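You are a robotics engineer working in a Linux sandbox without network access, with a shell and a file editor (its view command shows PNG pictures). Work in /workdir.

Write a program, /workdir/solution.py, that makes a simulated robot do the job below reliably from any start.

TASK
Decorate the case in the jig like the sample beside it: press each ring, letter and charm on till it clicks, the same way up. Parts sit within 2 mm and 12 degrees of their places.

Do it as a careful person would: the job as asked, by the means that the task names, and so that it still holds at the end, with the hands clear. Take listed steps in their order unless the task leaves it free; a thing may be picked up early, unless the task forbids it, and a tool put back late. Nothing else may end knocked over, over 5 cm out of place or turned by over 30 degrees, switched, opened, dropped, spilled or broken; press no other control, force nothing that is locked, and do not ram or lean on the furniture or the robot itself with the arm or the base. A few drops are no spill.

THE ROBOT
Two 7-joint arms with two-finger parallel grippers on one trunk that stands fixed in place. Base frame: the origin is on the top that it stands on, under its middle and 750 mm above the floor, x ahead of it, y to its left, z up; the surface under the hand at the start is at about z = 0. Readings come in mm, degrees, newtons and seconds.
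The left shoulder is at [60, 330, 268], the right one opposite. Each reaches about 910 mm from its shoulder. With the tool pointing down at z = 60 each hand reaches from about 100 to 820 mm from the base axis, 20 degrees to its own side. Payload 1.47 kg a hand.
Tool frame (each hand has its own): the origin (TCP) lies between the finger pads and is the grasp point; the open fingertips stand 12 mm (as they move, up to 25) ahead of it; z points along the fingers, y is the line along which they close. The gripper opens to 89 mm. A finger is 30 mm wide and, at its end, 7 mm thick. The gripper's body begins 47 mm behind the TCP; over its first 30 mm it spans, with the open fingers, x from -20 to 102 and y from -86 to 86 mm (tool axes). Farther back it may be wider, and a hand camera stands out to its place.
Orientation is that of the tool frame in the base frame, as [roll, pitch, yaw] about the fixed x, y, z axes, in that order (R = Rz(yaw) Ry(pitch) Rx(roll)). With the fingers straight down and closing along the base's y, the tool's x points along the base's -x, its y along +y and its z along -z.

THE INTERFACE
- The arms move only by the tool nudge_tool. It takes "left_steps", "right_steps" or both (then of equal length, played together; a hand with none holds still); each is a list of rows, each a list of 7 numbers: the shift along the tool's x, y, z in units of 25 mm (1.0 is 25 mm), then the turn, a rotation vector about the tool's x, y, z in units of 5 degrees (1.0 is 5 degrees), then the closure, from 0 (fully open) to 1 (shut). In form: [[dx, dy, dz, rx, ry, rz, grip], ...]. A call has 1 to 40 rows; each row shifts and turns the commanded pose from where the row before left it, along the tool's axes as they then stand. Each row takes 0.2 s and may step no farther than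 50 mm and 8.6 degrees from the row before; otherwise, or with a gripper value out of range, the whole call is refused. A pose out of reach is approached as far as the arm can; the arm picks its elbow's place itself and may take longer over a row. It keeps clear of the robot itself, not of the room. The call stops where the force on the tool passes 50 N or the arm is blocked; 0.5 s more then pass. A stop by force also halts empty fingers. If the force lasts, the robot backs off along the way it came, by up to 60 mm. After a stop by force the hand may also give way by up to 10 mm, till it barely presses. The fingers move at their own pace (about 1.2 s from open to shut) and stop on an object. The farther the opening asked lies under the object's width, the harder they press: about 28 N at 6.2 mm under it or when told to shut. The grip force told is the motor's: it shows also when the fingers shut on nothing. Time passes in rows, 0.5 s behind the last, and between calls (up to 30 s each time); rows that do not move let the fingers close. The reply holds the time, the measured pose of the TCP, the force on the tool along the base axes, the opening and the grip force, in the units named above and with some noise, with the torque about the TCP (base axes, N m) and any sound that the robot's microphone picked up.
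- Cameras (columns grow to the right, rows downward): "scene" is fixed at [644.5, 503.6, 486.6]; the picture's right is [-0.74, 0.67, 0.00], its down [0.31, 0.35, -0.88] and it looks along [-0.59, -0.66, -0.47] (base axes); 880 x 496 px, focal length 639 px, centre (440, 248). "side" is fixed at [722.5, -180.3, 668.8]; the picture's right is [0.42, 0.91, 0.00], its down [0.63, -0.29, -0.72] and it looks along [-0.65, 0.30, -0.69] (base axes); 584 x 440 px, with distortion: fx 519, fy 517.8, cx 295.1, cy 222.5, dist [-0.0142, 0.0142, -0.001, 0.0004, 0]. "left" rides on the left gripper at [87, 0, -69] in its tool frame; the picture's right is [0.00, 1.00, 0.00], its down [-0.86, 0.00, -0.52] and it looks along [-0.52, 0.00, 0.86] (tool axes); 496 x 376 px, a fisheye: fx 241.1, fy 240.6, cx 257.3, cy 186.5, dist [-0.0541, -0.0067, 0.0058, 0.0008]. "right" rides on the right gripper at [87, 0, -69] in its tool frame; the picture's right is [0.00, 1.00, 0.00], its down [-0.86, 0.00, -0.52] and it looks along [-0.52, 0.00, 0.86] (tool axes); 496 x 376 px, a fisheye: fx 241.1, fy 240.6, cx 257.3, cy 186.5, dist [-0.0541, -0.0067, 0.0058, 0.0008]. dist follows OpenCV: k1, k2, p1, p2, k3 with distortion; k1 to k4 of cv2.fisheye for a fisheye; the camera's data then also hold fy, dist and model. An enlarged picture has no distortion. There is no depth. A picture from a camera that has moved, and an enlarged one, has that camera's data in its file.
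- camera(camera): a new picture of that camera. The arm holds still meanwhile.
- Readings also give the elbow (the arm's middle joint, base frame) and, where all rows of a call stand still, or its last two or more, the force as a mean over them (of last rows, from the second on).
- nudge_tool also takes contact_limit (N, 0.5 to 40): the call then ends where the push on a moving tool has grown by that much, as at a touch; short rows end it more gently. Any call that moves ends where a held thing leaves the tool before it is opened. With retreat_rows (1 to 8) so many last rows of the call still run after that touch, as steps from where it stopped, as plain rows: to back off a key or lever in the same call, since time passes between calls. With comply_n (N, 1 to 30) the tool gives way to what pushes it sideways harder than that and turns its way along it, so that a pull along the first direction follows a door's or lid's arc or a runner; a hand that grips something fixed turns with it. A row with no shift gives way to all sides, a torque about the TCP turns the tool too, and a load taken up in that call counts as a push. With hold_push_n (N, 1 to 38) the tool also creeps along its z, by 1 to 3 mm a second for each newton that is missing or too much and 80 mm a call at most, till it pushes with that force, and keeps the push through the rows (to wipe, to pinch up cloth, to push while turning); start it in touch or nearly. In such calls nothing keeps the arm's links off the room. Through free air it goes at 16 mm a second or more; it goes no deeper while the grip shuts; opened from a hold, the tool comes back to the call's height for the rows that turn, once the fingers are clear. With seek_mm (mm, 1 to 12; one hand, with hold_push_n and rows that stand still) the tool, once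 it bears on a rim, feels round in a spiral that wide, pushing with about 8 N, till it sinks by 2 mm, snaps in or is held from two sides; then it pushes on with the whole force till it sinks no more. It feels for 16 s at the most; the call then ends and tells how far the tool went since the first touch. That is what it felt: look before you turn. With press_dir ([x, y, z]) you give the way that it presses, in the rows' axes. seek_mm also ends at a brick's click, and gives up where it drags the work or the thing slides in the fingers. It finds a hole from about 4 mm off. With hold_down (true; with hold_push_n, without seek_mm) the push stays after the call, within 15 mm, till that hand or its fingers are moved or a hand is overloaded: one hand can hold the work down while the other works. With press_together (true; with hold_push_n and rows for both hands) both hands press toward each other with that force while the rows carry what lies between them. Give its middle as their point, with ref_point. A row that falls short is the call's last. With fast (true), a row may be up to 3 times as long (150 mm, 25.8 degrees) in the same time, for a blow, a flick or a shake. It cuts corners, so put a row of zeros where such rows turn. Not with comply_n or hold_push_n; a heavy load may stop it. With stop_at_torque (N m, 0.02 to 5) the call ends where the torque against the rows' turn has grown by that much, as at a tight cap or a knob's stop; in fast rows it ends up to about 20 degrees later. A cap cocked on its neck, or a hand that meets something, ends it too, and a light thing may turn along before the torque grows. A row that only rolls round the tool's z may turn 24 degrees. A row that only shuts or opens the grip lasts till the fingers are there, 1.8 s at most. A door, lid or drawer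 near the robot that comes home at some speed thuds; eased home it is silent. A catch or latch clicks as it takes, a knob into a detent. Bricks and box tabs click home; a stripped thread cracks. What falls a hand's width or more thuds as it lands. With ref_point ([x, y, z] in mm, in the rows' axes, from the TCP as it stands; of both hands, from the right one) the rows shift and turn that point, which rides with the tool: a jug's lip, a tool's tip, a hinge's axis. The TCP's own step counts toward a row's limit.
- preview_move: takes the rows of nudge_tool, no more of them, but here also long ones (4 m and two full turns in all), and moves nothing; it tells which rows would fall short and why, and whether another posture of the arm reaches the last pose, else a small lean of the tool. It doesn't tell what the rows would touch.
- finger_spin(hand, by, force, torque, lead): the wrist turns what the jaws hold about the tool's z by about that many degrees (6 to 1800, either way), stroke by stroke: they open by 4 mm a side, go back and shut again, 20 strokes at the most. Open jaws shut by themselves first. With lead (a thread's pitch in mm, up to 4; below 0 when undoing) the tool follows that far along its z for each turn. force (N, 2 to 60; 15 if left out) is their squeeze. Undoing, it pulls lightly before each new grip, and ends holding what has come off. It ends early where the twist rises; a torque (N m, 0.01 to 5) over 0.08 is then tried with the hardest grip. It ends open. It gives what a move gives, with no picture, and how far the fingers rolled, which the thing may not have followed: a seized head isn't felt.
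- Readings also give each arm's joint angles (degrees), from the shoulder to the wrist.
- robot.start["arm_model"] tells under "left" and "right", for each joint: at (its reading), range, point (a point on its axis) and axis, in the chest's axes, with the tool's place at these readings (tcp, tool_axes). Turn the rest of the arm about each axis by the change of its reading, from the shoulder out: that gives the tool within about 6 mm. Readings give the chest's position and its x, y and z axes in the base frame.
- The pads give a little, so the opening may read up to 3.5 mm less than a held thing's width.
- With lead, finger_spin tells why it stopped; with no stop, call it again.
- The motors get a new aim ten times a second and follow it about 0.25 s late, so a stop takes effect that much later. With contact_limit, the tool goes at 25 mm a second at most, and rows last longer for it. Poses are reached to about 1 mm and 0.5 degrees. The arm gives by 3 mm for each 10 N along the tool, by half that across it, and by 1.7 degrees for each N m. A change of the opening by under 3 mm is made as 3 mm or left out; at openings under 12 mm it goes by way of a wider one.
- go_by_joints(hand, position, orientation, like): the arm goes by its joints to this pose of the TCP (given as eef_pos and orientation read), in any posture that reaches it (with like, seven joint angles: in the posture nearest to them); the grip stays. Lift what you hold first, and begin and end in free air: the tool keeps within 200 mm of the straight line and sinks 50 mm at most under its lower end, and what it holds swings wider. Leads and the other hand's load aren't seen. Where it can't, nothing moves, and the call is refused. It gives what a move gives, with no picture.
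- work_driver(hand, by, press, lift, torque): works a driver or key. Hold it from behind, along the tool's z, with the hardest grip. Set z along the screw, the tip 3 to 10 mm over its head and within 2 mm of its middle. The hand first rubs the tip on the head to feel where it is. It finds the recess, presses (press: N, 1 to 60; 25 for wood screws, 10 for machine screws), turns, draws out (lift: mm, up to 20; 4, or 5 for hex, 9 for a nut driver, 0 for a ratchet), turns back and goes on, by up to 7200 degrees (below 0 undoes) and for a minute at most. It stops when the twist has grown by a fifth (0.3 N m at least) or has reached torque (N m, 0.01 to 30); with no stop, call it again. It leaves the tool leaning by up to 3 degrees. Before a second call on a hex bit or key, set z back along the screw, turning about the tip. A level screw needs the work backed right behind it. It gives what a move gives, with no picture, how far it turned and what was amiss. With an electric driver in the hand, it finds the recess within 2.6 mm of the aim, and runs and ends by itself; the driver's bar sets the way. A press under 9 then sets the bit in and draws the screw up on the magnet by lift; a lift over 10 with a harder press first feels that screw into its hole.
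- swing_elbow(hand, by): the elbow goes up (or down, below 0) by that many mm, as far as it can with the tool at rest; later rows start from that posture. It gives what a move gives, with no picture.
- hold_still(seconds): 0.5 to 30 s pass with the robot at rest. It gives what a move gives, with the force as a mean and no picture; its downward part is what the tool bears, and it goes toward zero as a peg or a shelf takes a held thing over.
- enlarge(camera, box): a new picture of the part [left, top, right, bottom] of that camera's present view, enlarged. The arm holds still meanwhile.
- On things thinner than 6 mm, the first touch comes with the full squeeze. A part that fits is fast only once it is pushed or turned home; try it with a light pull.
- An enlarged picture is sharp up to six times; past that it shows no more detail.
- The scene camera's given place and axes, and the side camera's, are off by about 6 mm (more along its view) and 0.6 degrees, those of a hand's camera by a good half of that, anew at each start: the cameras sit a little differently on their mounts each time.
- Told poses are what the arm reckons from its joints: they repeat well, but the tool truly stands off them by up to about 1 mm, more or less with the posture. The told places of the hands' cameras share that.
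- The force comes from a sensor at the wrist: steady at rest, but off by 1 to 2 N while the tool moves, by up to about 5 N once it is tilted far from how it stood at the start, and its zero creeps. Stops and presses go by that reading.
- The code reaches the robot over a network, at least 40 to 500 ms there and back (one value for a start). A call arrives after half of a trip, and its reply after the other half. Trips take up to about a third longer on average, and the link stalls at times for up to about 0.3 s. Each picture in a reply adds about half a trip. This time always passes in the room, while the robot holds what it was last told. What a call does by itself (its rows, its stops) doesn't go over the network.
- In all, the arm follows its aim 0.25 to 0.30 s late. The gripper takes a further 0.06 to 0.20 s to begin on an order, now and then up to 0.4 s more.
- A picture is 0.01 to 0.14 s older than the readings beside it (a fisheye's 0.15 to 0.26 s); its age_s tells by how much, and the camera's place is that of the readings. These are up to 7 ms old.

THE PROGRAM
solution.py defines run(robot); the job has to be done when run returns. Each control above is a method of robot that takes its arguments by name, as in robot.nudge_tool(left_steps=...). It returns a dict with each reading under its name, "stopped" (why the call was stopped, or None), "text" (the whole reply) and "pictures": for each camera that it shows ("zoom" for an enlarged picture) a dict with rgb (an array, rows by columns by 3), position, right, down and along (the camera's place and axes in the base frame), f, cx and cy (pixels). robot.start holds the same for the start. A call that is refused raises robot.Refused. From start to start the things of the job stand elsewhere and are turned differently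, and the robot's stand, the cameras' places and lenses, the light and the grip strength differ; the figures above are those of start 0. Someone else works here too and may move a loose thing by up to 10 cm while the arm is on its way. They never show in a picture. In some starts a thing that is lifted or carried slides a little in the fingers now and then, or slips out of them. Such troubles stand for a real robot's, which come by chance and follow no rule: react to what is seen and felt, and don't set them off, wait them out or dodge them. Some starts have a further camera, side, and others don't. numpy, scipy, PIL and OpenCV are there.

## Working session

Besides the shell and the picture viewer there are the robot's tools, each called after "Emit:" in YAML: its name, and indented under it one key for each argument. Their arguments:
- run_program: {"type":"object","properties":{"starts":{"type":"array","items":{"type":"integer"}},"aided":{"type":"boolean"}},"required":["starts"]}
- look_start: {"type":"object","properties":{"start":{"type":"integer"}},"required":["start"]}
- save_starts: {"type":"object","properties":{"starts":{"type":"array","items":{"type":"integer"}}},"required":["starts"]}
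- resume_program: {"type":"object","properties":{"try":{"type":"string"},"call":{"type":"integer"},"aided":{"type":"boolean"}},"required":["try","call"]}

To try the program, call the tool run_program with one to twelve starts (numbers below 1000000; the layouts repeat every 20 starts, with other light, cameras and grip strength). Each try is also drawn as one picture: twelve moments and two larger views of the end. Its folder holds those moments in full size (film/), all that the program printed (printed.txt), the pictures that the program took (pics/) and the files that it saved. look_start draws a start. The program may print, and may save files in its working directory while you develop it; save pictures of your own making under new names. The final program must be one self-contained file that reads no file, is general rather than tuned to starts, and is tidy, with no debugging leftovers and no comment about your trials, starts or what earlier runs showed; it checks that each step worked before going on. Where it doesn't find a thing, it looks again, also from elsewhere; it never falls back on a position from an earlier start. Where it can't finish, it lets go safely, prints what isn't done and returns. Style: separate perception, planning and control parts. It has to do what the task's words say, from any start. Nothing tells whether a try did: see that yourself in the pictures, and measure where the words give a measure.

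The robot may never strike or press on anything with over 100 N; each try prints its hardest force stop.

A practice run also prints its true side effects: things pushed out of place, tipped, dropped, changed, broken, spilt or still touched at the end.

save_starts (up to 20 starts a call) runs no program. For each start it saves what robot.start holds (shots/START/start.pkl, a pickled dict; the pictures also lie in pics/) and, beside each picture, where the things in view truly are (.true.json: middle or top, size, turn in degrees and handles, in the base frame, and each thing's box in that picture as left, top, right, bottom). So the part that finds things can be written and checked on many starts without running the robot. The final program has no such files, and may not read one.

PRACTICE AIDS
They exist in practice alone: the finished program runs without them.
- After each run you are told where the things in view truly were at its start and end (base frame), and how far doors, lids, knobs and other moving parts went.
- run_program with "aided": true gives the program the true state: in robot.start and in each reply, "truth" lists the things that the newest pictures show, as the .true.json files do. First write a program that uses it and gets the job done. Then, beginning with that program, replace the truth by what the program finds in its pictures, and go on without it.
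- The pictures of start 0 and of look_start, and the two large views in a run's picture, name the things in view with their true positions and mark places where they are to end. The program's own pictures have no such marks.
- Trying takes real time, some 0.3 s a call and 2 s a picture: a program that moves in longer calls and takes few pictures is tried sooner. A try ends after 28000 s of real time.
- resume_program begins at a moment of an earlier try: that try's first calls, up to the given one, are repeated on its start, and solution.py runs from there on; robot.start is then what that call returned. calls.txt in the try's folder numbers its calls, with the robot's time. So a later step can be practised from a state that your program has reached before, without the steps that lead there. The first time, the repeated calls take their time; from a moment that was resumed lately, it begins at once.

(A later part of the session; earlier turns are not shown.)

View /workdir/pics/s.png

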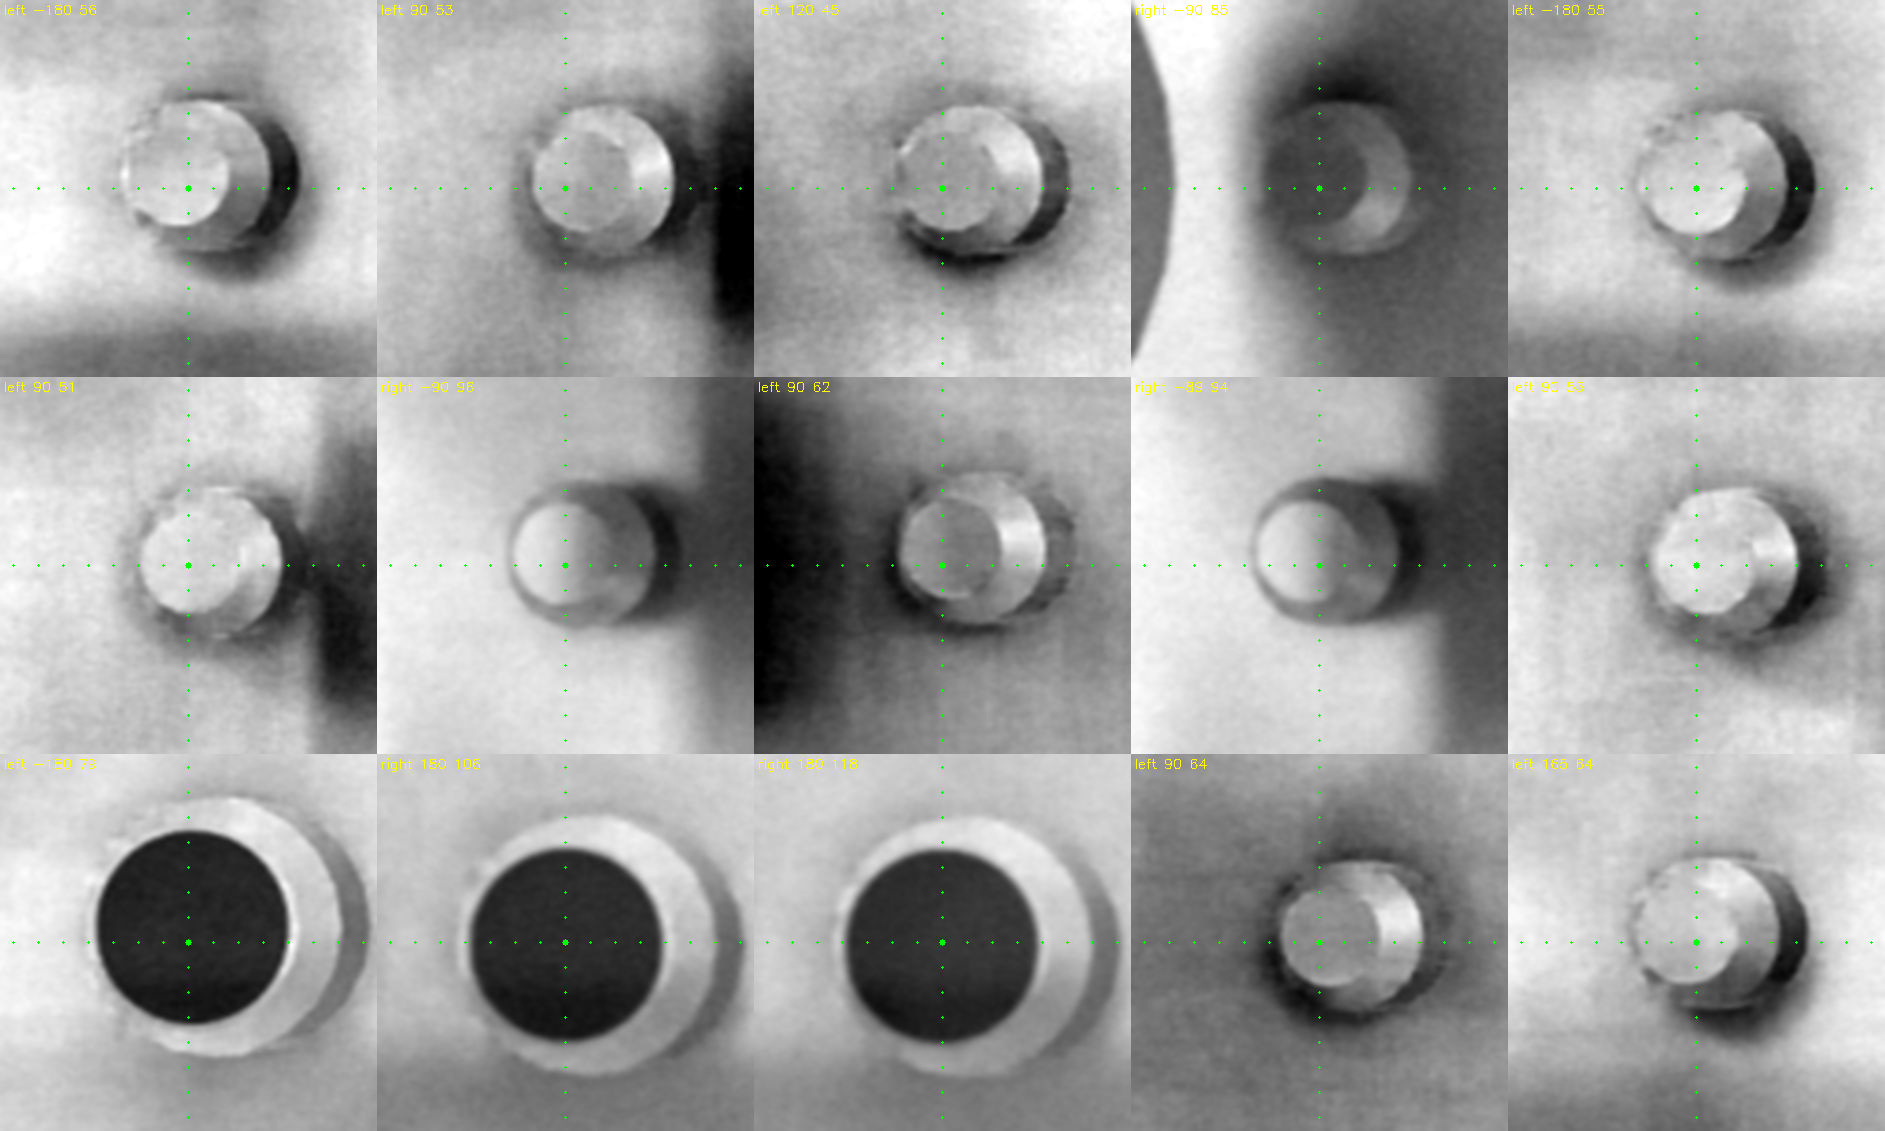

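```bash
cd /workdir && ls src dev runs && wc -l src/*.py && cat src/a_head.py src/b_view.py src/c_shapes.py
```

```text
dev:
base.py
build.sh
collect.py
debug.py
e1.py
e2.py
e3.py
e4.py
e5.py
geo.py
lib.py
mont.py
mounts.pkl
reach.py
t1.py
t2.py
t3.py
t4.py
t5.py
t6.py
t7.py

runs:
002_start2
003_start0
004_start0
005_start0
006_start0
007_start0
008_start14
008_start2
008_start3
009_start3
010_start3
011_start0
012_start0
013_start0

src:
a_head.py
b_view.py
c_shapes.py
d_edges.py
e_cases.py
f_parts.py
h_plan.py
m_arm.py
n_scout.py
p_job.py
   86 src/a_head.py
   43 src/b_view.py
   74 src/c_shapes.py
  129 src/d_edges.py
   98 src/e_cases.py
   82 src/f_parts.py
  129 src/h_plan.py
  168 src/m_arm.py
  186 src/n_scout.py
  131 src/p_job.py
 1126 total
"""Decorate the case in the jig like the sample beside it.

Perception fits edge models of the cases, studs and parts to the hand cameras'
pictures. Planning matches loose parts to the sample and finds an order and grips
that leave room for the fingers. Control picks each part, finds its stud by sight
and touch, and presses until the click is heard.
"""
from dataclasses import dataclass, replace
from functools import cached_property
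from itertools import chain, permutations, product

import cv2
import numpy as np
from scipy.ndimage import map_coordinates
from scipy.optimize import least_squares, linear_sum_assignment, minimize
from scipy.spatial.transform import Rotation

# Lengths are in mm, angles in degrees and forces in N, in the robot's base frame.

HANDS = ("left", "right")
TOOL_DOWN = np.diag([-1.0, 1.0, -1.0])
MAX_OPENING = 89.0
FINGER_WIDTH, FINGER_THICKNESS = 30.0, 7.0
TIP_REACH = 24.6                # fingertips ahead of the TCP at small openings
CAMERA_AHEAD = 87.0             # a hand's camera from its TCP, along the tool's x
TOUCH = 4.5                     # the push that counts as a touch
UP = np.array([0.0, 0.0, 1.0])


def turn(yaw):
    """Rotation about the vertical."""
    return Rotation.from_euler("z", yaw, degrees=True).as_matrix()


def wrap(angle, period=360.0):
    """The angle of least size that equals this one, given the period."""
    return (angle + period / 2) % period - period / 2


def heading(vector):
    return np.degrees(np.arctan2(vector[1], vector[0]))


def distance(a, b):
    """Level distance."""
    return float(np.hypot(a[0] - b[0], a[1] - b[1]))


def at_height(point, z):
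    return np.array([point[0], point[1], z], float)


@dataclass
class Pose:
    """A rigid placement: where a frame's origin is and how its axes lie."""
    p: np.ndarray
    R: np.ndarray

    @staticmethod
    def level(p, yaw):
        return Pose(np.array(p, float), turn(yaw))

    @property
    def yaw(self):
        return heading(self.R[:, 0])

    def apply(self, points):
        return np.asarray(points) @ self.R.T + self.p

    def inverse(self):
        return Pose(-self.R.T @ self.p, self.R.T)

    def __matmul__(self, other):
        return Pose(self.apply(other.p), self.R @ other.R)

    def shifted(self, shift):
        return Pose(self.p + shift, self.R)

    def moved(self, step):
        """Shifted by step[:3] and turned about its own origin by the rotation vector step[3:]."""
        spin = Rotation.from_rotvec(np.array(step[3:], float), degrees=True).as_matrix()
        return Pose(self.p + step[:3], spin @ self.R)



IDENTITY = Pose(np.zeros(3), np.eye(3))

# ---------------------------------------------------------------- perception: pictures

class View:
    """A picture with its camera; `mount` corrects the camera's told pose."""

    def __init__(self, picture, mount=None):
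        self.rgb = np.ascontiguousarray(picture["rgb"], np.uint8)
        axes = np.column_stack([picture["right"], picture["down"], picture["along"]])
        self.told = Pose(np.array(picture["position"], float), Rotation.from_matrix(axes).as_matrix())
        self.camera = self.told if mount is None else self.told @ mount
        self.focal = np.array([picture["f"], picture.get("fy", picture["f"])], float)
        self.centre = np.array([picture["cx"], picture["cy"]], float) - 0.5
        self.fisheye = np.array(picture["dist"], float) if picture.get("model") == "fisheye" else None

    def project(self, points):
        local = (np.asarray(points, float) - self.camera.p) @ self.camera.R
        if self.fisheye is None:
            flat = local[..., :2] / np.maximum(local[..., 2:], 1e-3)
        else:
            off_axis = np.linalg.norm(local[..., :2], axis=-1, keepdims=True) + 1e-9
            angle = np.minimum(np.arctan2(off_axis, local[..., 2:]), 1.6)
            bend = 1 + sum(k * angle ** (2 * i + 2) for i, k in enumerate(self.fisheye))
            flat = local[..., :2] / off_axis * angle * bend
        return flat * self.focal + self.centre

    def shows(self, pixels, margin=3):
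        height, width = self.rgb.shape[:2]
        return np.all((pixels >= margin) & (pixels < [width - margin, height - margin]), axis=-1)

    def rectified(self, pose, half, scale):
        """The plane z = 0 of `pose` as seen from above, with a mask of what the picture covers.

        Columns run along the pose's x and rows along its y, `scale` pixels to the mm."""
        xs, ys = (np.arange(-round(h * scale), round(h * scale) + 1) / scale for h in half)
        grid = np.stack([*np.meshgrid(xs, ys), np.zeros((len(ys), len(xs)))], axis=-1)
        pixels = self.project(pose.apply(grid)).astype(np.float32)
        source_scale = self.focal[0] / np.linalg.norm(pose.p - self.camera.p)
        source = self.rgb
        if source_scale > 1.3 * scale:
            source = cv2.GaussianBlur(source, (0, 0), 0.4 * source_scale / scale)
        return cv2.remap(source, pixels[..., 0], pixels[..., 1], cv2.INTER_LINEAR), self.shows(pixels)



# ---------------------------------------------------------------- perception: shapes

def polygon(radii, corners):
    """Corners at even angles round the origin, their radii taken in turn from `radii`."""
    angles = np.arange(corners) * 2 * np.pi / corners
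    return np.resize(radii, corners)[:, None] * np.column_stack([np.cos(angles), np.sin(angles)])


def heart_outline(length, width):
    t = np.linspace(0, 2 * np.pi, 60, endpoint=False)
    curve = np.column_stack([13 * np.cos(t) - 5 * np.cos(2 * t) - 2 * np.cos(3 * t) - np.cos(4 * t), np.sin(t) ** 3])
    low, high = curve.min(axis=0), curve.max(axis=0)
    return (curve - (low + high) / 2) / (high - low) * [length, width]


def flower_outline(radius, petal_radius):
    off_petal = np.radians(wrap(np.arange(72) * 5.0, 60))
    reach = radius - petal_radius
    bulge = np.sqrt(np.maximum(petal_radius ** 2 - (reach * np.sin(off_petal)) ** 2, 0))
    return polygon(reach * np.cos(off_petal) + bulge, 72)


@dataclass(eq=False)
class Shape:
    """A kind of thing: an outline lofted through rings of (scale, depth), from the middle of its top outward.

    The origin is the middle of the top. `creases` always show as lines, `flanks` only where they bound the shape."""
    name: str
    corners: np.ndarray
    height: float
    creases: list
    flanks: list = ()
    period: float = 0           # the least turn that maps the outline onto itself; 0 if it is round
    grips: tuple = ()           # directions in its own axes along which the fingers can close on it
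    shade: int = 0              # 1 if it is always lighter than what is around it, -1 if darker

    def __post_init__(self):
        loop = np.vstack([self.corners, self.corners[:1]])
        run = np.concatenate([[0], np.cumsum(np.linalg.norm(np.diff(loop, axis=0), axis=1))])
        points = np.column_stack([np.interp(np.linspace(0, run[-1], 121), run, loop[:, axis]) for axis in (0, 1)])
        along = np.diff(points, axis=0)
        self.outline = (points[1:] + points[:-1]) / 2
        self.tangents = along / np.linalg.norm(along, axis=1, keepdims=True)
        self.radius = np.linalg.norm(self.corners, axis=1).max()

    def visible_edges(self, eye):
        """Points and directions of the edges that are seen from `eye`, all in the shape's axes."""
        profile = np.array([(0, 0), *self.creases, *self.flanks], float)
        outward = self.tangents[:, ::-1] * [1, -1]
        rings = np.array([np.column_stack([self.outline * scale, np.full(len(outward), -depth)])
                          for scale, depth in profile[1:]])
        faces = np.array([np.column_stack([outward * sink, np.sum(outward * self.outline, axis=1) * growth])
                          for growth, sink in np.diff(profile, axis=0)])
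        seen = np.sum(faces * (eye - rings), axis=2) > 0
        seen[len(self.creases):-1] &= ~seen[len(self.creases) + 1:]
        return rings[seen], np.pad(self.tangents, ((0, 0), (0, 1)))[np.nonzero(seen)[1]]


STUD = Shape("stud", polygon(2.1, 48), 3, [(1, 0)], shade=1)
BOSS = Shape("lens boss", polygon(4.15, 48), 3, [(1, 0)], shade=-1)
RING = Shape("lens ring", polygon(9, 48), 6, [(0.66, 0), (0.89, 0)], [(0.98, 6)], grips=(0, 90))
LETTER = Shape("letter", polygon(7.5 * 2 ** 0.5, 8)[1::2], 8, [(0.855, 0)],
               [(0.9, 0.2), (0.95, 0.55), (1, 1.5), (1, 6.5), (0.95, 7.5), (0.9, 7.8)], 90, (0, 90))
PART_SHAPES = (
    RING,
    LETTER,
    Shape("ring holder", polygon(13.5, 48), 8, [(0.7, 0), (0.925, 0), (0.925, 2), (1, 2.9)], grips=(0, 90)),
    Shape("gem", polygon(8.5, 12), 8, [(0.53, 0), (1, 3.85)], [(1, 8)], 30, (15, 75, 105, 165)),
    Shape("star", polygon([11, 5.5], 10), 8, [(1, 0)], [(1, 4)], 72, (0, 72, 144)),
    Shape("heart", heart_outline(16.8, 18.8) - [0.45, 0], 8, [(1, 0)], [(1, 4)], 360, (0,)),
    Shape("flower", flower_outline(9.3, 3.3), 8, [(1, 0)], [(1, 4)], 60, (30, 90, 150)),
)
```

```bash
cd /workdir && cat src/d_edges.py src/e_cases.py
```

```text
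# ---------------------------------------------------------------- perception: finding shapes by their edges

@dataclass
class Sighting:
    """A shape fitted to one picture; `score` runs from 0 to 1."""
    shape: Shape
    pose: Pose
    score: float
    view: View


def gradients(image, blur):
    smooth = cv2.GaussianBlur(image.astype(np.float32), (0, 0), blur)
    return cv2.Sobel(smooth, cv2.CV_32F, 1, 0), cv2.Sobel(smooth, cv2.CV_32F, 0, 1)


def edge_field(image, blur):
    """Structure of a colour picture's edges: the gradient's squares xx, xy and yy at each pixel."""
    gx, gy = gradients(image, blur)
    return [(a * b).sum(axis=2) for a, b in ((gx, gx), (gx, gy), (gy, gy))]


def peak_offset(left, middle, right):
    return 0.5 * (right - left) / max(2 * middle - left - right, 1e-6)


class Patch:
    """A level part of a picture, seen from above, in which shapes are searched for."""

    def __init__(self, view, pose, half, scale):
        self.view, self.pose, self.scale = view, pose, scale
        self.image, self.covered = view.rectified(pose, half, scale)
        self.middle = (np.array(self.image.shape[1::-1]) - 1) / 2

    def colours(self, pose, offsets):
        """The colours at level offsets from a pose."""
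        places = self.pose.inverse().apply(pose.apply(np.pad(offsets, ((0, 0), (0, 1)))))
        columns, rows = np.clip(np.rint(places[:, :2] * self.scale + self.middle), 0, 2 * self.middle).astype(int).T
        return self.image[rows, columns] * self.covered[rows, columns, None].astype(float)

    def normalised(self, field, strength):
        """A field of edge directions in which every edge well above the grain counts the same."""
        grain = np.median(strength[self.covered]) if self.covered.any() else 0.0
        return (field * (self.covered / (strength + 5 * grain + 1))[..., None]).astype(np.float32)

    @cached_property
    def lines(self):
        """Edge directions by their doubled angles, whichever side is the lighter."""
        xx, xy, yy = edge_field(self.image, 1.0)
        return self.normalised(np.dstack([xx - yy, 2 * xy]), xx + yy)

    @cached_property
    def slopes(self):
        """Edge directions, pointing to the lighter side."""
        slope = np.dstack(gradients(self.image.mean(axis=2), 1.0))
        size = np.linalg.norm(slope, axis=2)
        return self.normalised(slope * size[..., None], size ** 2)

    def agreement(self, shape, yaw):
        """For each pixel, how well the edges around it follow the shape's when it stands there."""
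        eye = turn(-yaw) @ self.pose.inverse().apply(self.view.camera.p)
        points, tangents = shape.visible_edges(eye)
        points = eye + (points - eye) * eye[2] / (eye[2] - points[:, 2:])
        pixels = np.rint((points @ turn(yaw).T)[:, :2] * self.scale).astype(int)
        inward = np.arctan2(tangents[:, 1], tangents[:, 0]) + np.radians(yaw + 90)
        field, angles, sign = (self.slopes, inward, shape.shade) if shape.shade else (self.lines, 2 * inward, 1)
        reach = np.abs(pixels).max()
        kernel = np.zeros((2 * reach + 1, 2 * reach + 1, 2), np.float32)
        np.add.at(kernel, (pixels[:, 1] + reach, pixels[:, 0] + reach),
                  np.column_stack([np.cos(angles), np.sin(angles)]) * sign / len(points))
        return cv2.matchTemplate(np.pad(field, ((reach, reach), (reach, reach), (0, 0))), kernel, cv2.TM_CCORR)

    def search(self, shape, count=1, within=np.inf):
        """The best places for a shape no farther than `within` from the patch's middle, best first."""
        yaws = np.arange(0, shape.period or 1, 6.0 if shape.period < 360 else 9.0)
        maps = np.array([self.agreement(shape, yaw) for yaw in yaws])
        best, found = maps.max(axis=0), []
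        rows, columns = np.indices(best.shape)
        left = np.where(np.hypot(columns - self.middle[0], rows - self.middle[1]) <= within * self.scale, best, -2)
        left = np.pad(left[1:-1, 1:-1], 1, constant_values=-3)
        for _ in range(count):
            row, column = np.unravel_index(left.argmax(), left.shape)
            fine = np.clip([peak_offset(*best[row, column - 1:column + 2]),
                            peak_offset(*best[row - 1:row + 2, column])], -0.5, 0.5)
            place = at_height(([column, row] + fine - self.middle) / self.scale, 0)
            pose = self.pose @ Pose.level(place, yaws[maps[:, row, column].argmax()])
            found.append(Sighting(shape, pose, float(left[row, column]), self.view))
            cv2.circle(left, (int(column), int(row)), round((shape.radius + 4) * self.scale), -2, -1)
        return found


def refine(sighting, freedom=None):
    """Move a sighting to where its edges fit best; the rows of `freedom` are the steps it may take."""
    shape, view, pose = sighting.shape, sighting.view, sighting.pose
    if freedom is None:
        freedom = np.diag([1.0, 1, 0, 0, 0, 6])[[0, 1, 5] if shape.period else [0, 1]]
    points, tangents = shape.visible_edges(pose.inverse().apply(view.camera.p))
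    pixels = view.project(pose.apply(points))
    along = view.project(pose.apply(points + 0.1 * tangents)) - pixels
    nx, ny = (along[:, ::-1] * [1, -1] / np.linalg.norm(along, axis=1, keepdims=True)).T
    across = np.column_stack([nx * nx, 2 * nx * ny, ny * ny])
    pixels_per_mm = view.focal[0] / np.linalg.norm(pose.p - view.camera.p)
    step = np.zeros(len(freedom))
    for blur in (0.3, 0.12):
        edges = edge_field(view.rgb, max(blur * pixels_per_mm, 0.8))
        noise = np.median(edges[0] + edges[2]) + 1

        def strengths(step):
            at = view.project(pose.moved(step @ freedom).apply(points))
            sampled = np.column_stack([map_coordinates(layer, at.T[::-1], order=1) for layer in edges])
            return np.sum(sampled * across, axis=1) / noise, (sampled[:, 0] + sampled[:, 2]) / noise

        simplex = step + np.vstack([np.zeros(len(step)), np.eye(len(step)) * blur])
        step = minimize(lambda s: -np.mean((np.abs(strengths(s)[0]) + 4) ** 0.25), step, method="Nelder-Mead",
                        options=dict(initial_simplex=simplex, xatol=0.01, fatol=1)).x
    aligned, total = strengths(step)
    return Sighting(shape, pose.moved(step @ freedom), float(np.mean((2 * aligned - total) / (total + 6))), view)


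def triangulate(sightings):
    """The point nearest to all lines of sight, and how far the worst of them passes it."""
    eyes = np.array([s.view.camera.p for s in sightings])
    rays = np.array([s.pose.p for s in sightings]) - eyes
    rays /= np.linalg.norm(rays, axis=1, keepdims=True)
    across = np.eye(3) - rays[:, :, None] * rays[:, None, :]
    point = np.linalg.solve(across.sum(axis=0), np.einsum("nij,nj->i", across, eyes))
    return point, np.linalg.norm(np.einsum("nij,nj->ni", across, point - eyes), axis=1).max()


# ---------------------------------------------------------------- perception: the cases and their studs

CASE_SIZE = np.array([164.0, 80.0])


@dataclass
class Case:
    """A phone case; its pose lies in the middle of its top, with x along its length."""
    pose: Pose
    bare: float                 # share of its top that nothing covers

    def holds(self, point, margin=0.0):
        return bool(np.all(np.abs(self.pose.inverse().apply(point)[:2]) < CASE_SIZE / 2 + margin))


def find_cases(view, middle, half):
    """The lilac cases that a picture shows whole, taken to lie at the height of `middle`."""
    patch = Patch(view, Pose.level(middle, 0), half, 1.0)
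    red, green, blue = np.moveaxis(cv2.GaussianBlur(patch.image.astype(np.float32), (0, 0), 1.0), 2, 0)
    lilac = (blue > 80) & (blue > 0.93 * red) & (red > green + 0.03 * blue) & (blue > 1.09 * green) & patch.covered
    joined = cv2.morphologyEx(lilac.astype(np.uint8), cv2.MORPH_CLOSE, np.ones((21, 21), np.uint8))
    joined = cv2.morphologyEx(joined, cv2.MORPH_OPEN, np.ones((15, 15), np.uint8))
    cases = []
    for contour in cv2.findContours(joined, cv2.RETR_EXTERNAL, cv2.CHAIN_APPROX_SIMPLE)[0]:
        centre, size, angle = cv2.minAreaRect(contour)
        if np.all(np.abs(np.array([max(size), min(size)]) / CASE_SIZE - 1) < 0.17):
            inside = cv2.fillPoly(np.zeros_like(joined), [cv2.convexHull(contour)], 1) > 0
            yaw = wrap(angle + 90 * (size[1] > size[0]), 180)
            cases.append(Case(Pose.level(middle + at_height(centre - patch.middle, 0), yaw), lilac[inside].mean()))
    return cases


def find_studs(view, case):
    """The studs and lens bosses that a picture shows bare on a case."""
    patch = Patch(view, case.pose.shifted(STUD.height * UP), CASE_SIZE / 2 + 12, 5.0)
    grey = patch.image.mean(axis=2)
    case_grey = np.percentile(grey[patch.covered], 75) if patch.covered.any() else 0.0
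    found = []
    for shape in (BOSS, STUD):
        for sighting in patch.search(shape, count=24):
            middle, around = (patch.colours(sighting.pose, polygon(radius, 12)).mean(axis=1) for radius in (1.5, 7.5))
            dark = middle.max() < 0.55 * around.min()
            if sighting.score > 0.55 and around.min() > 0.55 * case_grey and dark == (shape is BOSS):
                found.append(sighting)
    return found


def pair_up(points, pattern, slack, tolerance):
    """Match points to a pattern that is shifted against them by up to `slack`: the shift and the index pairs."""
    gaps = pattern[None, :, :2] - points[:, None, :2]
    shifts = [np.zeros(2), *gaps[np.linalg.norm(gaps, axis=2) < slack]]
    shift = min(shifts, key=lambda s: np.minimum(np.linalg.norm(gaps - s, axis=2).min(axis=1), tolerance).sum())
    misses = np.linalg.norm(gaps - shift, axis=2)
    return shift, [(i, row.argmin()) for i, row in enumerate(misses) if row.min() < tolerance]


def adjust_mount(views, case):
    """Correct a hand camera's mount so that all its pictures of the case agree on where the studs are.

    Gives the mount, the studs as (shape, point) and the typical disagreement left."""
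    landmarks, seen = [], []
    for view in views:
        found = find_studs(view, case)
        if len(found) < 3:
            continue
        points = np.array([sighting.pose.p for sighting in found])
        shift, pairs = np.zeros(2), []
        if landmarks:
            shift, pairs = pair_up(points, np.array([point for _, point in landmarks]), 20, 5)
        pairs = dict(pairs)
        for i, sighting in enumerate(found):
            if i not in pairs:
                pairs[i] = len(landmarks)
            landmarks[pairs[i]:pairs[i] + 1] = [(sighting.shape, points[i] + at_height(shift, 0))]
            seen.append((pairs[i], view.told, view.camera.inverse().apply(points[i])))
    index = np.array([i for i, _, _ in seen], int)
    if len(seen) < 2 * len(landmarks) + 6:
        return None
    told_p, told_r = np.array([told.p for _, told, _ in seen]), np.array([told.R for _, told, _ in seen])
    rays = np.array([ray for _, _, ray in seen])
    counts = np.bincount(index)

    def spots(x):
        mount = IDENTITY.moved(x[:6])
        eyes, aims = told_p + told_r @ mount.p, np.einsum("nij,nj->ni", told_r @ mount.R, rays)
        return eyes + aims * (x[6] - eyes[:, 2:]) / aims[:, 2:]

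    def residuals(x):
        hits = spots(x)
        means = np.column_stack([np.bincount(index, hits[:, axis]) / counts for axis in (0, 1)])
        return np.concatenate([(hits[:, :2] - means[index]).ravel(), x[:3] * 0.05, x[3:6] * 0.3])

    fit = least_squares(residuals, [0] * 6 + [case.pose.p[2] + STUD.height], loss="soft_l1", f_scale=0.3)
    hits = spots(fit.x)
    studs = [(shape, np.median(hits[index == i], axis=0)) for i, (shape, _) in enumerate(landmarks) if counts[i] > 1]
    return IDENTITY.moved(fit.x[:6]), studs, 1.5 * np.median(np.abs(fit.fun[:-6]))
```

```bash
cd /workdir && cat src/f_parts.py src/h_plan.py src/m_arm.py
```

```text
# ---------------------------------------------------------------- perception: parts

PART_SCORE = 0.55               # least edge score of a part seen from near by
PLAIN_FACE = 25.0               # least mean chroma of a letter's face that no glare hides


@dataclass(eq=False)
class Part:
    """A part found in pictures; `face` is the chroma of its top, in its own axes."""
    shape: Shape
    pose: Pose
    face: np.ndarray

    @property
    def legible(self):
        return self.shape is not LETTER or np.linalg.norm(self.face, axis=2).mean() > PLAIN_FACE

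    def turned(self, angle):
        """The same part, with its axes named otherwise."""
        middle = (len(self.face) - 1) / 2
        face = cv2.warpAffine(self.face, cv2.getRotationMatrix2D((middle, middle), angle, 1), self.face.shape[:2])
        return Part(self.shape, self.pose @ Pose.level(np.zeros(3), angle), face)

    def likeness(self, other):
        """1 for the same colour and print, the same way up."""
        return float(np.sum(self.face * other.face) / (np.linalg.norm(self.face) * np.linalg.norm(other.face) + 1))


def face_of(sighting):
    image = sighting.view.rectified(sighting.pose, (6, 6), 3.0)[0].astype(np.float32)
    return image - image.mean(axis=2, keepdims=True)


def spot_parts(view, pose, half):
    """The points of a level area at which a distant picture may show parts."""
    patch = Patch(view, pose, half, 2.5)
    points = []
    for sighting in sorted((s for shape in PART_SHAPES for s in patch.search(shape, 12)), key=lambda s: -s.score):
        if sighting.score > 0.5 and all(distance(sighting.pose.p, point) > 13 for point in points):
            points.append(sighting.pose.p)
    return points


def fit_part(views, point, slack, shapes=PART_SHAPES):
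    """The upright part that pictures from different places show near a point, or None."""
    def search(shapes, point, slack):
        half = slack + max(shape.radius for shape in shapes) + 6
        patches = [Patch(view, Pose.level(point, 0), (half, half), 4.0) for view in views]
        return [[patch.search(shape, within=slack)[0] for patch in patches] for shape in shapes]

    def quality(sightings):
        return np.mean([sighting.score for sighting in sightings])

    best = None
    for rough in sorted(search(shapes, point, slack), key=quality)[-2:]:
        middle, miss = triangulate(rough)
        if miss < 3 and abs(middle[2] - point[2]) < 45:
            fine = [refine(sighting) for sighting in search([rough[0].shape], middle, 2.5)[0]]
            if best is None or quality(fine) > quality(best):
                best = fine
    if best is None or quality(best) < PART_SCORE or triangulate(best)[1] > 1.0:
        return None
    shape, middle = best[0].shape, triangulate(best)[0]
    yaw = best[0].pose.yaw + np.mean([wrap(s.pose.yaw - best[0].pose.yaw, shape.period or 360) for s in best])
    faces = [face_of(Sighting(shape, Pose.level(s.pose.p, yaw), s.score, s.view)) for s in best]
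    return Part(shape, Pose.level(middle, yaw), max(faces, key=np.linalg.norm))


def fit_held(view, shape, tool, expected):
    """Where a picture shows a part between the fingers: its pose in the tool's axes, and the edge score.

    It can only have moved in the plane of the pads."""
    guess = tool @ expected
    half = shape.radius + 14
    rough = Patch(view, guess, (half, half), 4.0).search(replace(shape, period=0), within=8)[0]
    ahead, across, down = tool.R.T
    still = np.zeros(3)
    freedom = np.array([[*ahead, *still], [*across, *still], [*(3 * (ahead - down)), *still], [*still, *(8 * across)]])
    fine = refine(replace(rough, shape=shape), freedom)
    return tool.inverse() @ fine.pose, fine.score


# ---------------------------------------------------------------- planning

TIP_LIFT = 1.8                  # fingertips above a held part's foot
RELEASE_GAP = 2.0               # each finger's way off a part that is let go
AMPLE_ROOM = 4.0                # more room around the fingers than this is no better


@dataclass(eq=False)
class Place:
    """A stud of the jig's case, in the case's axes, and the sample's part that belongs on it."""
    stud: Shape
    spot: np.ndarray
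    model: Part
    yaw: float
    done: bool = False
    attempts: int = 0

    @property
    def seated(self):
        """The pose of its part once that is on, in the case's axes."""
        return Pose.level(at_height(self.spot, self.model.shape.height), self.yaw)

    def __str__(self):
        return f"the {self.model.shape.name} at ({self.spot[0]:.0f}, {self.spot[1]:.0f}) mm from the case's middle"


@dataclass
class Grip:
    """How the fingers lie on a part: they close along `direction`, set aside by `offset` along their width."""
    shape: Shape
    direction: float
    offset: float

    @cached_property
    def span(self):
        extent = self.shape.corners @ turn(self.direction)[:2, 0]
        return extent.min(), extent.max()

    @property
    def width(self):
        return self.span[1] - self.span[0]

    @property
    def frame(self):
        """Midway between the fingertips, with x along their closing, in the part's axes."""
        middle = turn(self.direction) @ [sum(self.span) / 2, self.offset, TIP_LIFT - self.shape.height]
        return Pose.level(middle, self.direction)

    def tool(self, part_pose, side):
        """The tool's pose for this grip, with the camera on one side (90) or the other (-90)."""
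        return part_pose @ self.frame @ Pose(TIP_REACH * UP, turn(side) @ TOOL_DOWN)

    def room(self, part_pose, obstacles, gap):
        """How far the fingers, open by `gap` each, stay from the obstacle points that stand as high as their tips."""
        local = (part_pose @ self.frame).inverse().apply(np.reshape(obstacles, (-1, 3)))
        local = np.abs(local[local[:, 2] > -1.0])
        depth = (FINGER_THICKNESS + gap) / 2
        beyond = np.column_stack([np.abs(local[:, 0] - self.width / 2 - depth) - depth, local[:, 1] - FINGER_WIDTH / 2])
        distances = np.linalg.norm(np.maximum(beyond, 0), axis=1) + np.minimum(beyond.max(axis=1), 0)
        return min(distances.min(initial=np.inf), AMPLE_ROOM)


def rim(shape, pose):
    return pose.apply(np.pad(shape.outline[::2], ((0, 0), (0, 1))))


def rated_grips(place, neighbours):
    """All grips on a place's part with their worth, which is mostly the room that the parts around leave them."""
    shape = place.model.shape
    obstacles = [rim(other.model.shape, other.seated) for other in neighbours if other is not place]
    grips = [Grip(shape, direction, offset) for direction in shape.grips for offset in (0, -3.5, 3.5, -7, 7)]
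    return [(grip.room(place.seated, obstacles, RELEASE_GAP) - 0.05 * abs(grip.offset), grip) for grip in grips]


def assembly_order(places):
    """The open places in an order that leaves the fingers most room: that of taking the parts off, reversed."""
    present, order = list(places), []
    while any(not place.done for place in present):
        last = max((place for place in present if not place.done),
                   key=lambda place: max(worth for worth, _ in rated_grips(place, present)))
        present.remove(last)
        order.insert(0, last)
    return order


def same_way_up(part, model, yaw):
    """The part with its axes named like the model's; where its symmetry leaves a choice, nearest to `yaw`."""
    period = part.shape.period
    if not period:
        return part.turned(yaw - part.pose.yaw)
    if part.shape is not LETTER:
        return part.turned(period * round(wrap(yaw - part.pose.yaw) / period))
    options = [part.turned(angle) for angle in (0, 90, 180, 270)]
    return max(options, key=lambda option: option.likeness(model) - 3e-4 * abs(wrap(option.pose.yaw - yaw)))


def suits(part, model):
    return part.shape is model.shape and (part.shape is not LETTER or part.likeness(model) > 0.8)


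def match_parts(places, parts, case):
    """For as many places as possible, the loose part to put there."""
    if not places or not parts:
        return {}
    options = [[same_way_up(part, place.model, (case.pose @ place.seated).yaw) for part in parts] for place in places]
    gains = np.array([[(2 + part.likeness(place.model)) * suits(part, place.model) for part in row]
                      for place, row in zip(places, options)])
    return {places[i]: options[i][j] for i, j in zip(*linear_sum_assignment(-gains)) if gains[i, j] > 0}


def fit_rigid(source, target):
    """The level pose that best carries points onto others."""
    a, b = source[:, :2] - source[:, :2].mean(axis=0), target[:, :2] - target[:, :2].mean(axis=0)
    yaw = np.degrees(np.arctan2(np.sum(a[:, 0] * b[:, 1] - a[:, 1] * b[:, 0]), np.sum(a * b)))
    return Pose.level(target.mean(axis=0) - turn(yaw) @ source.mean(axis=0), yaw)


def lay_pattern(spots, points, rough):
    """The pose that lays the stud pattern onto the points seen on the sample, either way round, or None."""
    options = []
    for flip in (0, 180):
        pose = rough @ Pose.level(np.zeros(3), flip)
        options.append(pair_up(pose.apply(spots), points, 15, 4.5)[1])
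    worse, pairs = sorted(options, key=len)
    if len(pairs) < max(0.6 * len(spots), len(worse) + 2):
        return None
    return fit_rigid(spots[[i for i, _ in pairs]], points[[j for _, j in pairs]])


# ---------------------------------------------------------------- control: the arms

class Setback(Exception):
    """A step didn't work out as planned."""


def tool_down(point, yaw):
    return Pose(np.array(point, float), turn(yaw) @ TOOL_DOWN)


def tool_yaw(pose):
    return wrap(pose.yaw + 180)


class Arm:
    """One arm with its gripper and camera. `aim` is the commanded pose, from which rows are counted."""

    def __init__(self, robot, hand):
        self.robot, self.hand = robot, hand
        self.reading = robot.start
        model = robot.start["arm_model"][hand]
        self.shoulder = np.array(model["point"][0], float)
        self.wrist_sense = np.sign(model["axis"][6][2])
        self.lens = View(robot.start["pictures"][hand])
        self.lens_in_tool = self.tool.inverse() @ self.lens.told
        self.mount = IDENTITY
        self.aim = self.tool
        self.closure = 1 - self.opening / MAX_OPENING
        self.rest = tool_down(at_height(self.shoulder + [250, 120 * np.sign(self.shoulder[1]), 0], 300), 180)

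    @property
    def tool(self):
        angles = self.reading[self.hand + "_orientation"]
        return Pose(np.array(self.reading[self.hand + "_eef_pos"], float),
                    Rotation.from_euler("xyz", angles, degrees=True).as_matrix())

    @property
    def opening(self):
        return self.reading[self.hand + "_grip_width"]

    @property
    def heard_click(self):
        return any("snap" in line or "click" in line for line in self.reading["text"].splitlines() if "heard" in line)

    def wrist_angle(self, pose):
        """About how far the last joint is from the middle of its range at this pose."""
        return wrap(pose.yaw - heading(pose.p - self.shoulder))

    def strain(self, pose):
        """How awkward a pose is; up to 1 is within easy reach."""
        return max(abs(distance(pose.p, self.shoulder) - 430) / 250, abs(self.wrist_angle(pose)) / 150)

    def rows(self, goals, step, twist=8.0):
        """Rows along straight lines through the goals, turning the way round that the wrist allows."""
        rows, before = [], self.aim
        wrist = self.wrist_sense * self.reading[self.hand + "_joint angles"][6]
        for start, goal in zip([self.aim, *goals], goals):
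            wrist -= wrap(heading(goal.p - self.shoulder) - heading(start.p - self.shoulder))
            spin = wrap(goal.yaw - start.yaw)
            if abs(spin) > 20 or distance(start.p, goal.p) > 60:
                spin = wrap(wrist + spin) - wrist
            wrist += spin
            lean = Rotation.from_matrix((turn(spin) @ start.R).T @ goal.R).as_rotvec()
            turning = abs(spin) + np.degrees(np.linalg.norm(lean))
            count = int(np.ceil(max(np.linalg.norm(goal.p - start.p) / step, turning / twist)))
            for share in np.linspace(0, 1, count + 1)[1:]:
                pose = Pose(start.p + share * (goal.p - start.p),
                            turn(share * spin) @ start.R @ Rotation.from_rotvec(share * lean).as_matrix())
                change, before = before.inverse() @ pose, pose
                spin_row = Rotation.from_matrix(change.R).as_rotvec(degrees=True)
                rows.append([*(change.p / 25).tolist(), *(spin_row / 5).tolist(), self.closure])
        return rows

    def still(self, count):
        return [[0.0] * 6 + [self.closure]] * count

    def send(self, rows, **options):
        """Play rows; gives the reason if they were stopped."""
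        for first in range(0, len(rows), 40):
            self.reading = self.robot.nudge_tool(**{self.hand + "_steps": rows[first:first + 40]}, **options)
            if self.reading["stopped"]:
                return self.reading["stopped"]
        return None

    def way(self, *goals):
        """Waypoints through the goals that go up first and down last."""
        waypoints = []
        for start, goal in zip([self.aim, *goals], goals):
            if abs(start.p[2] - goal.p[2]) > 10 and distance(start.p, goal.p) > 15:
                low, high = sorted([start, goal], key=lambda pose: pose.p[2])
                waypoints.append(Pose(at_height(low.p, high.p[2]), low.R))
            waypoints.append(goal)
        return waypoints

    def reaches(self, *goals):
        rows = self.rows(self.way(*goals), 150, 30)
        try:
            return not rows or "every row is in reach" in self.robot.preview_move(**{self.hand + "_steps": rows})["text"]
        except self.robot.Refused:
            return False

    def move(self, goal, step=40.0):
        """Go through free air."""
        stopped = self.send(self.rows(self.way(goal), step) + self.still(2))
        if not stopped and np.linalg.norm(self.tool.p - goal.p) > 1.5:
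            stopped = self.send(self.still(3))
        miss = goal.inverse() @ self.tool
        miss_turn = Rotation.from_matrix(miss.R).as_rotvec(degrees=True)
        if stopped or np.linalg.norm(miss.p) > 4 or np.linalg.norm(miss_turn) > 3:
            self.aim = self.tool
            raise Setback(f"the {self.hand} arm didn't arrive ({stopped or 'out of reach'})")
        self.aim = goal @ IDENTITY.moved(0.3 * np.concatenate([miss.p, miss_turn]))

    def feel(self, goal, limit, step=3.0):
        """Go slowly toward a pose, until the push on the tool has grown by `limit`; tells whether it did."""
        start, line = self.aim.p, goal.p - self.aim.p
        stopped = self.send(self.rows([goal], step) + self.still(1), contact_limit=limit)
        self.aim = goal
        if stopped:
            self.aim = Pose(start + line * np.dot(self.tool.p - start, line) / np.dot(line, line), goal.R)
        return bool(stopped)

    def rise(self, height, step=8.0):
        """Go straight up, if the TCP is lower than `height`."""
        if self.aim.p[2] < height - 1:
            self.move(Pose(at_height(self.aim.p, height), self.aim.R), step)

    def open_to(self, opening, now=True):
        """Set the fingers' opening, at once or with the next move."""
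        self.closure = float(np.clip(1 - opening / MAX_OPENING, 0, 1))
        if now:
            self.send(self.still(1))

    def park(self):
        if np.linalg.norm(self.aim.p - self.rest.p) > 10:
            self.move(self.rest)

    def look_around(self):
        return View(self.robot.camera(camera=self.hand)["pictures"][self.hand], self.mount)

    def look(self, point, radius):
        """An enlarged picture of what lies within `radius` of a point."""
        self.lens.camera = self.tool @ self.lens_in_tool @ self.mount
        half = max(self.lens.focal[0] * np.arctan(radius / np.linalg.norm(point - self.lens.camera.p)), 41)
        size = np.array(self.lens.rgb.shape[1::-1])
        middle = np.clip(self.lens.project(point), half, size - half)
        box = np.clip(np.concatenate([middle - half, middle + half]), 0, np.tile(size, 2))
        reply = self.robot.enlarge(camera=self.hand, box=[int(round(v)) for v in box])
        return View(reply["pictures"]["zoom"], self.mount)


class Crew:
    """Both arms, of which one at a time works over the table."""

    def __init__(self, robot):
        self.arms = [Arm(robot, hand) for hand in HANDS]

    def call(self, arm):
        for other in self.arms:
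            if other is not arm:
                other.park()
        return arm

    def nearest(self, *points):
        """The arms, that with the easier reach to all these points first."""
        return sorted(self.arms, key=lambda arm: max(abs(distance(point, arm.shoulder) - 430) for point in points))
```

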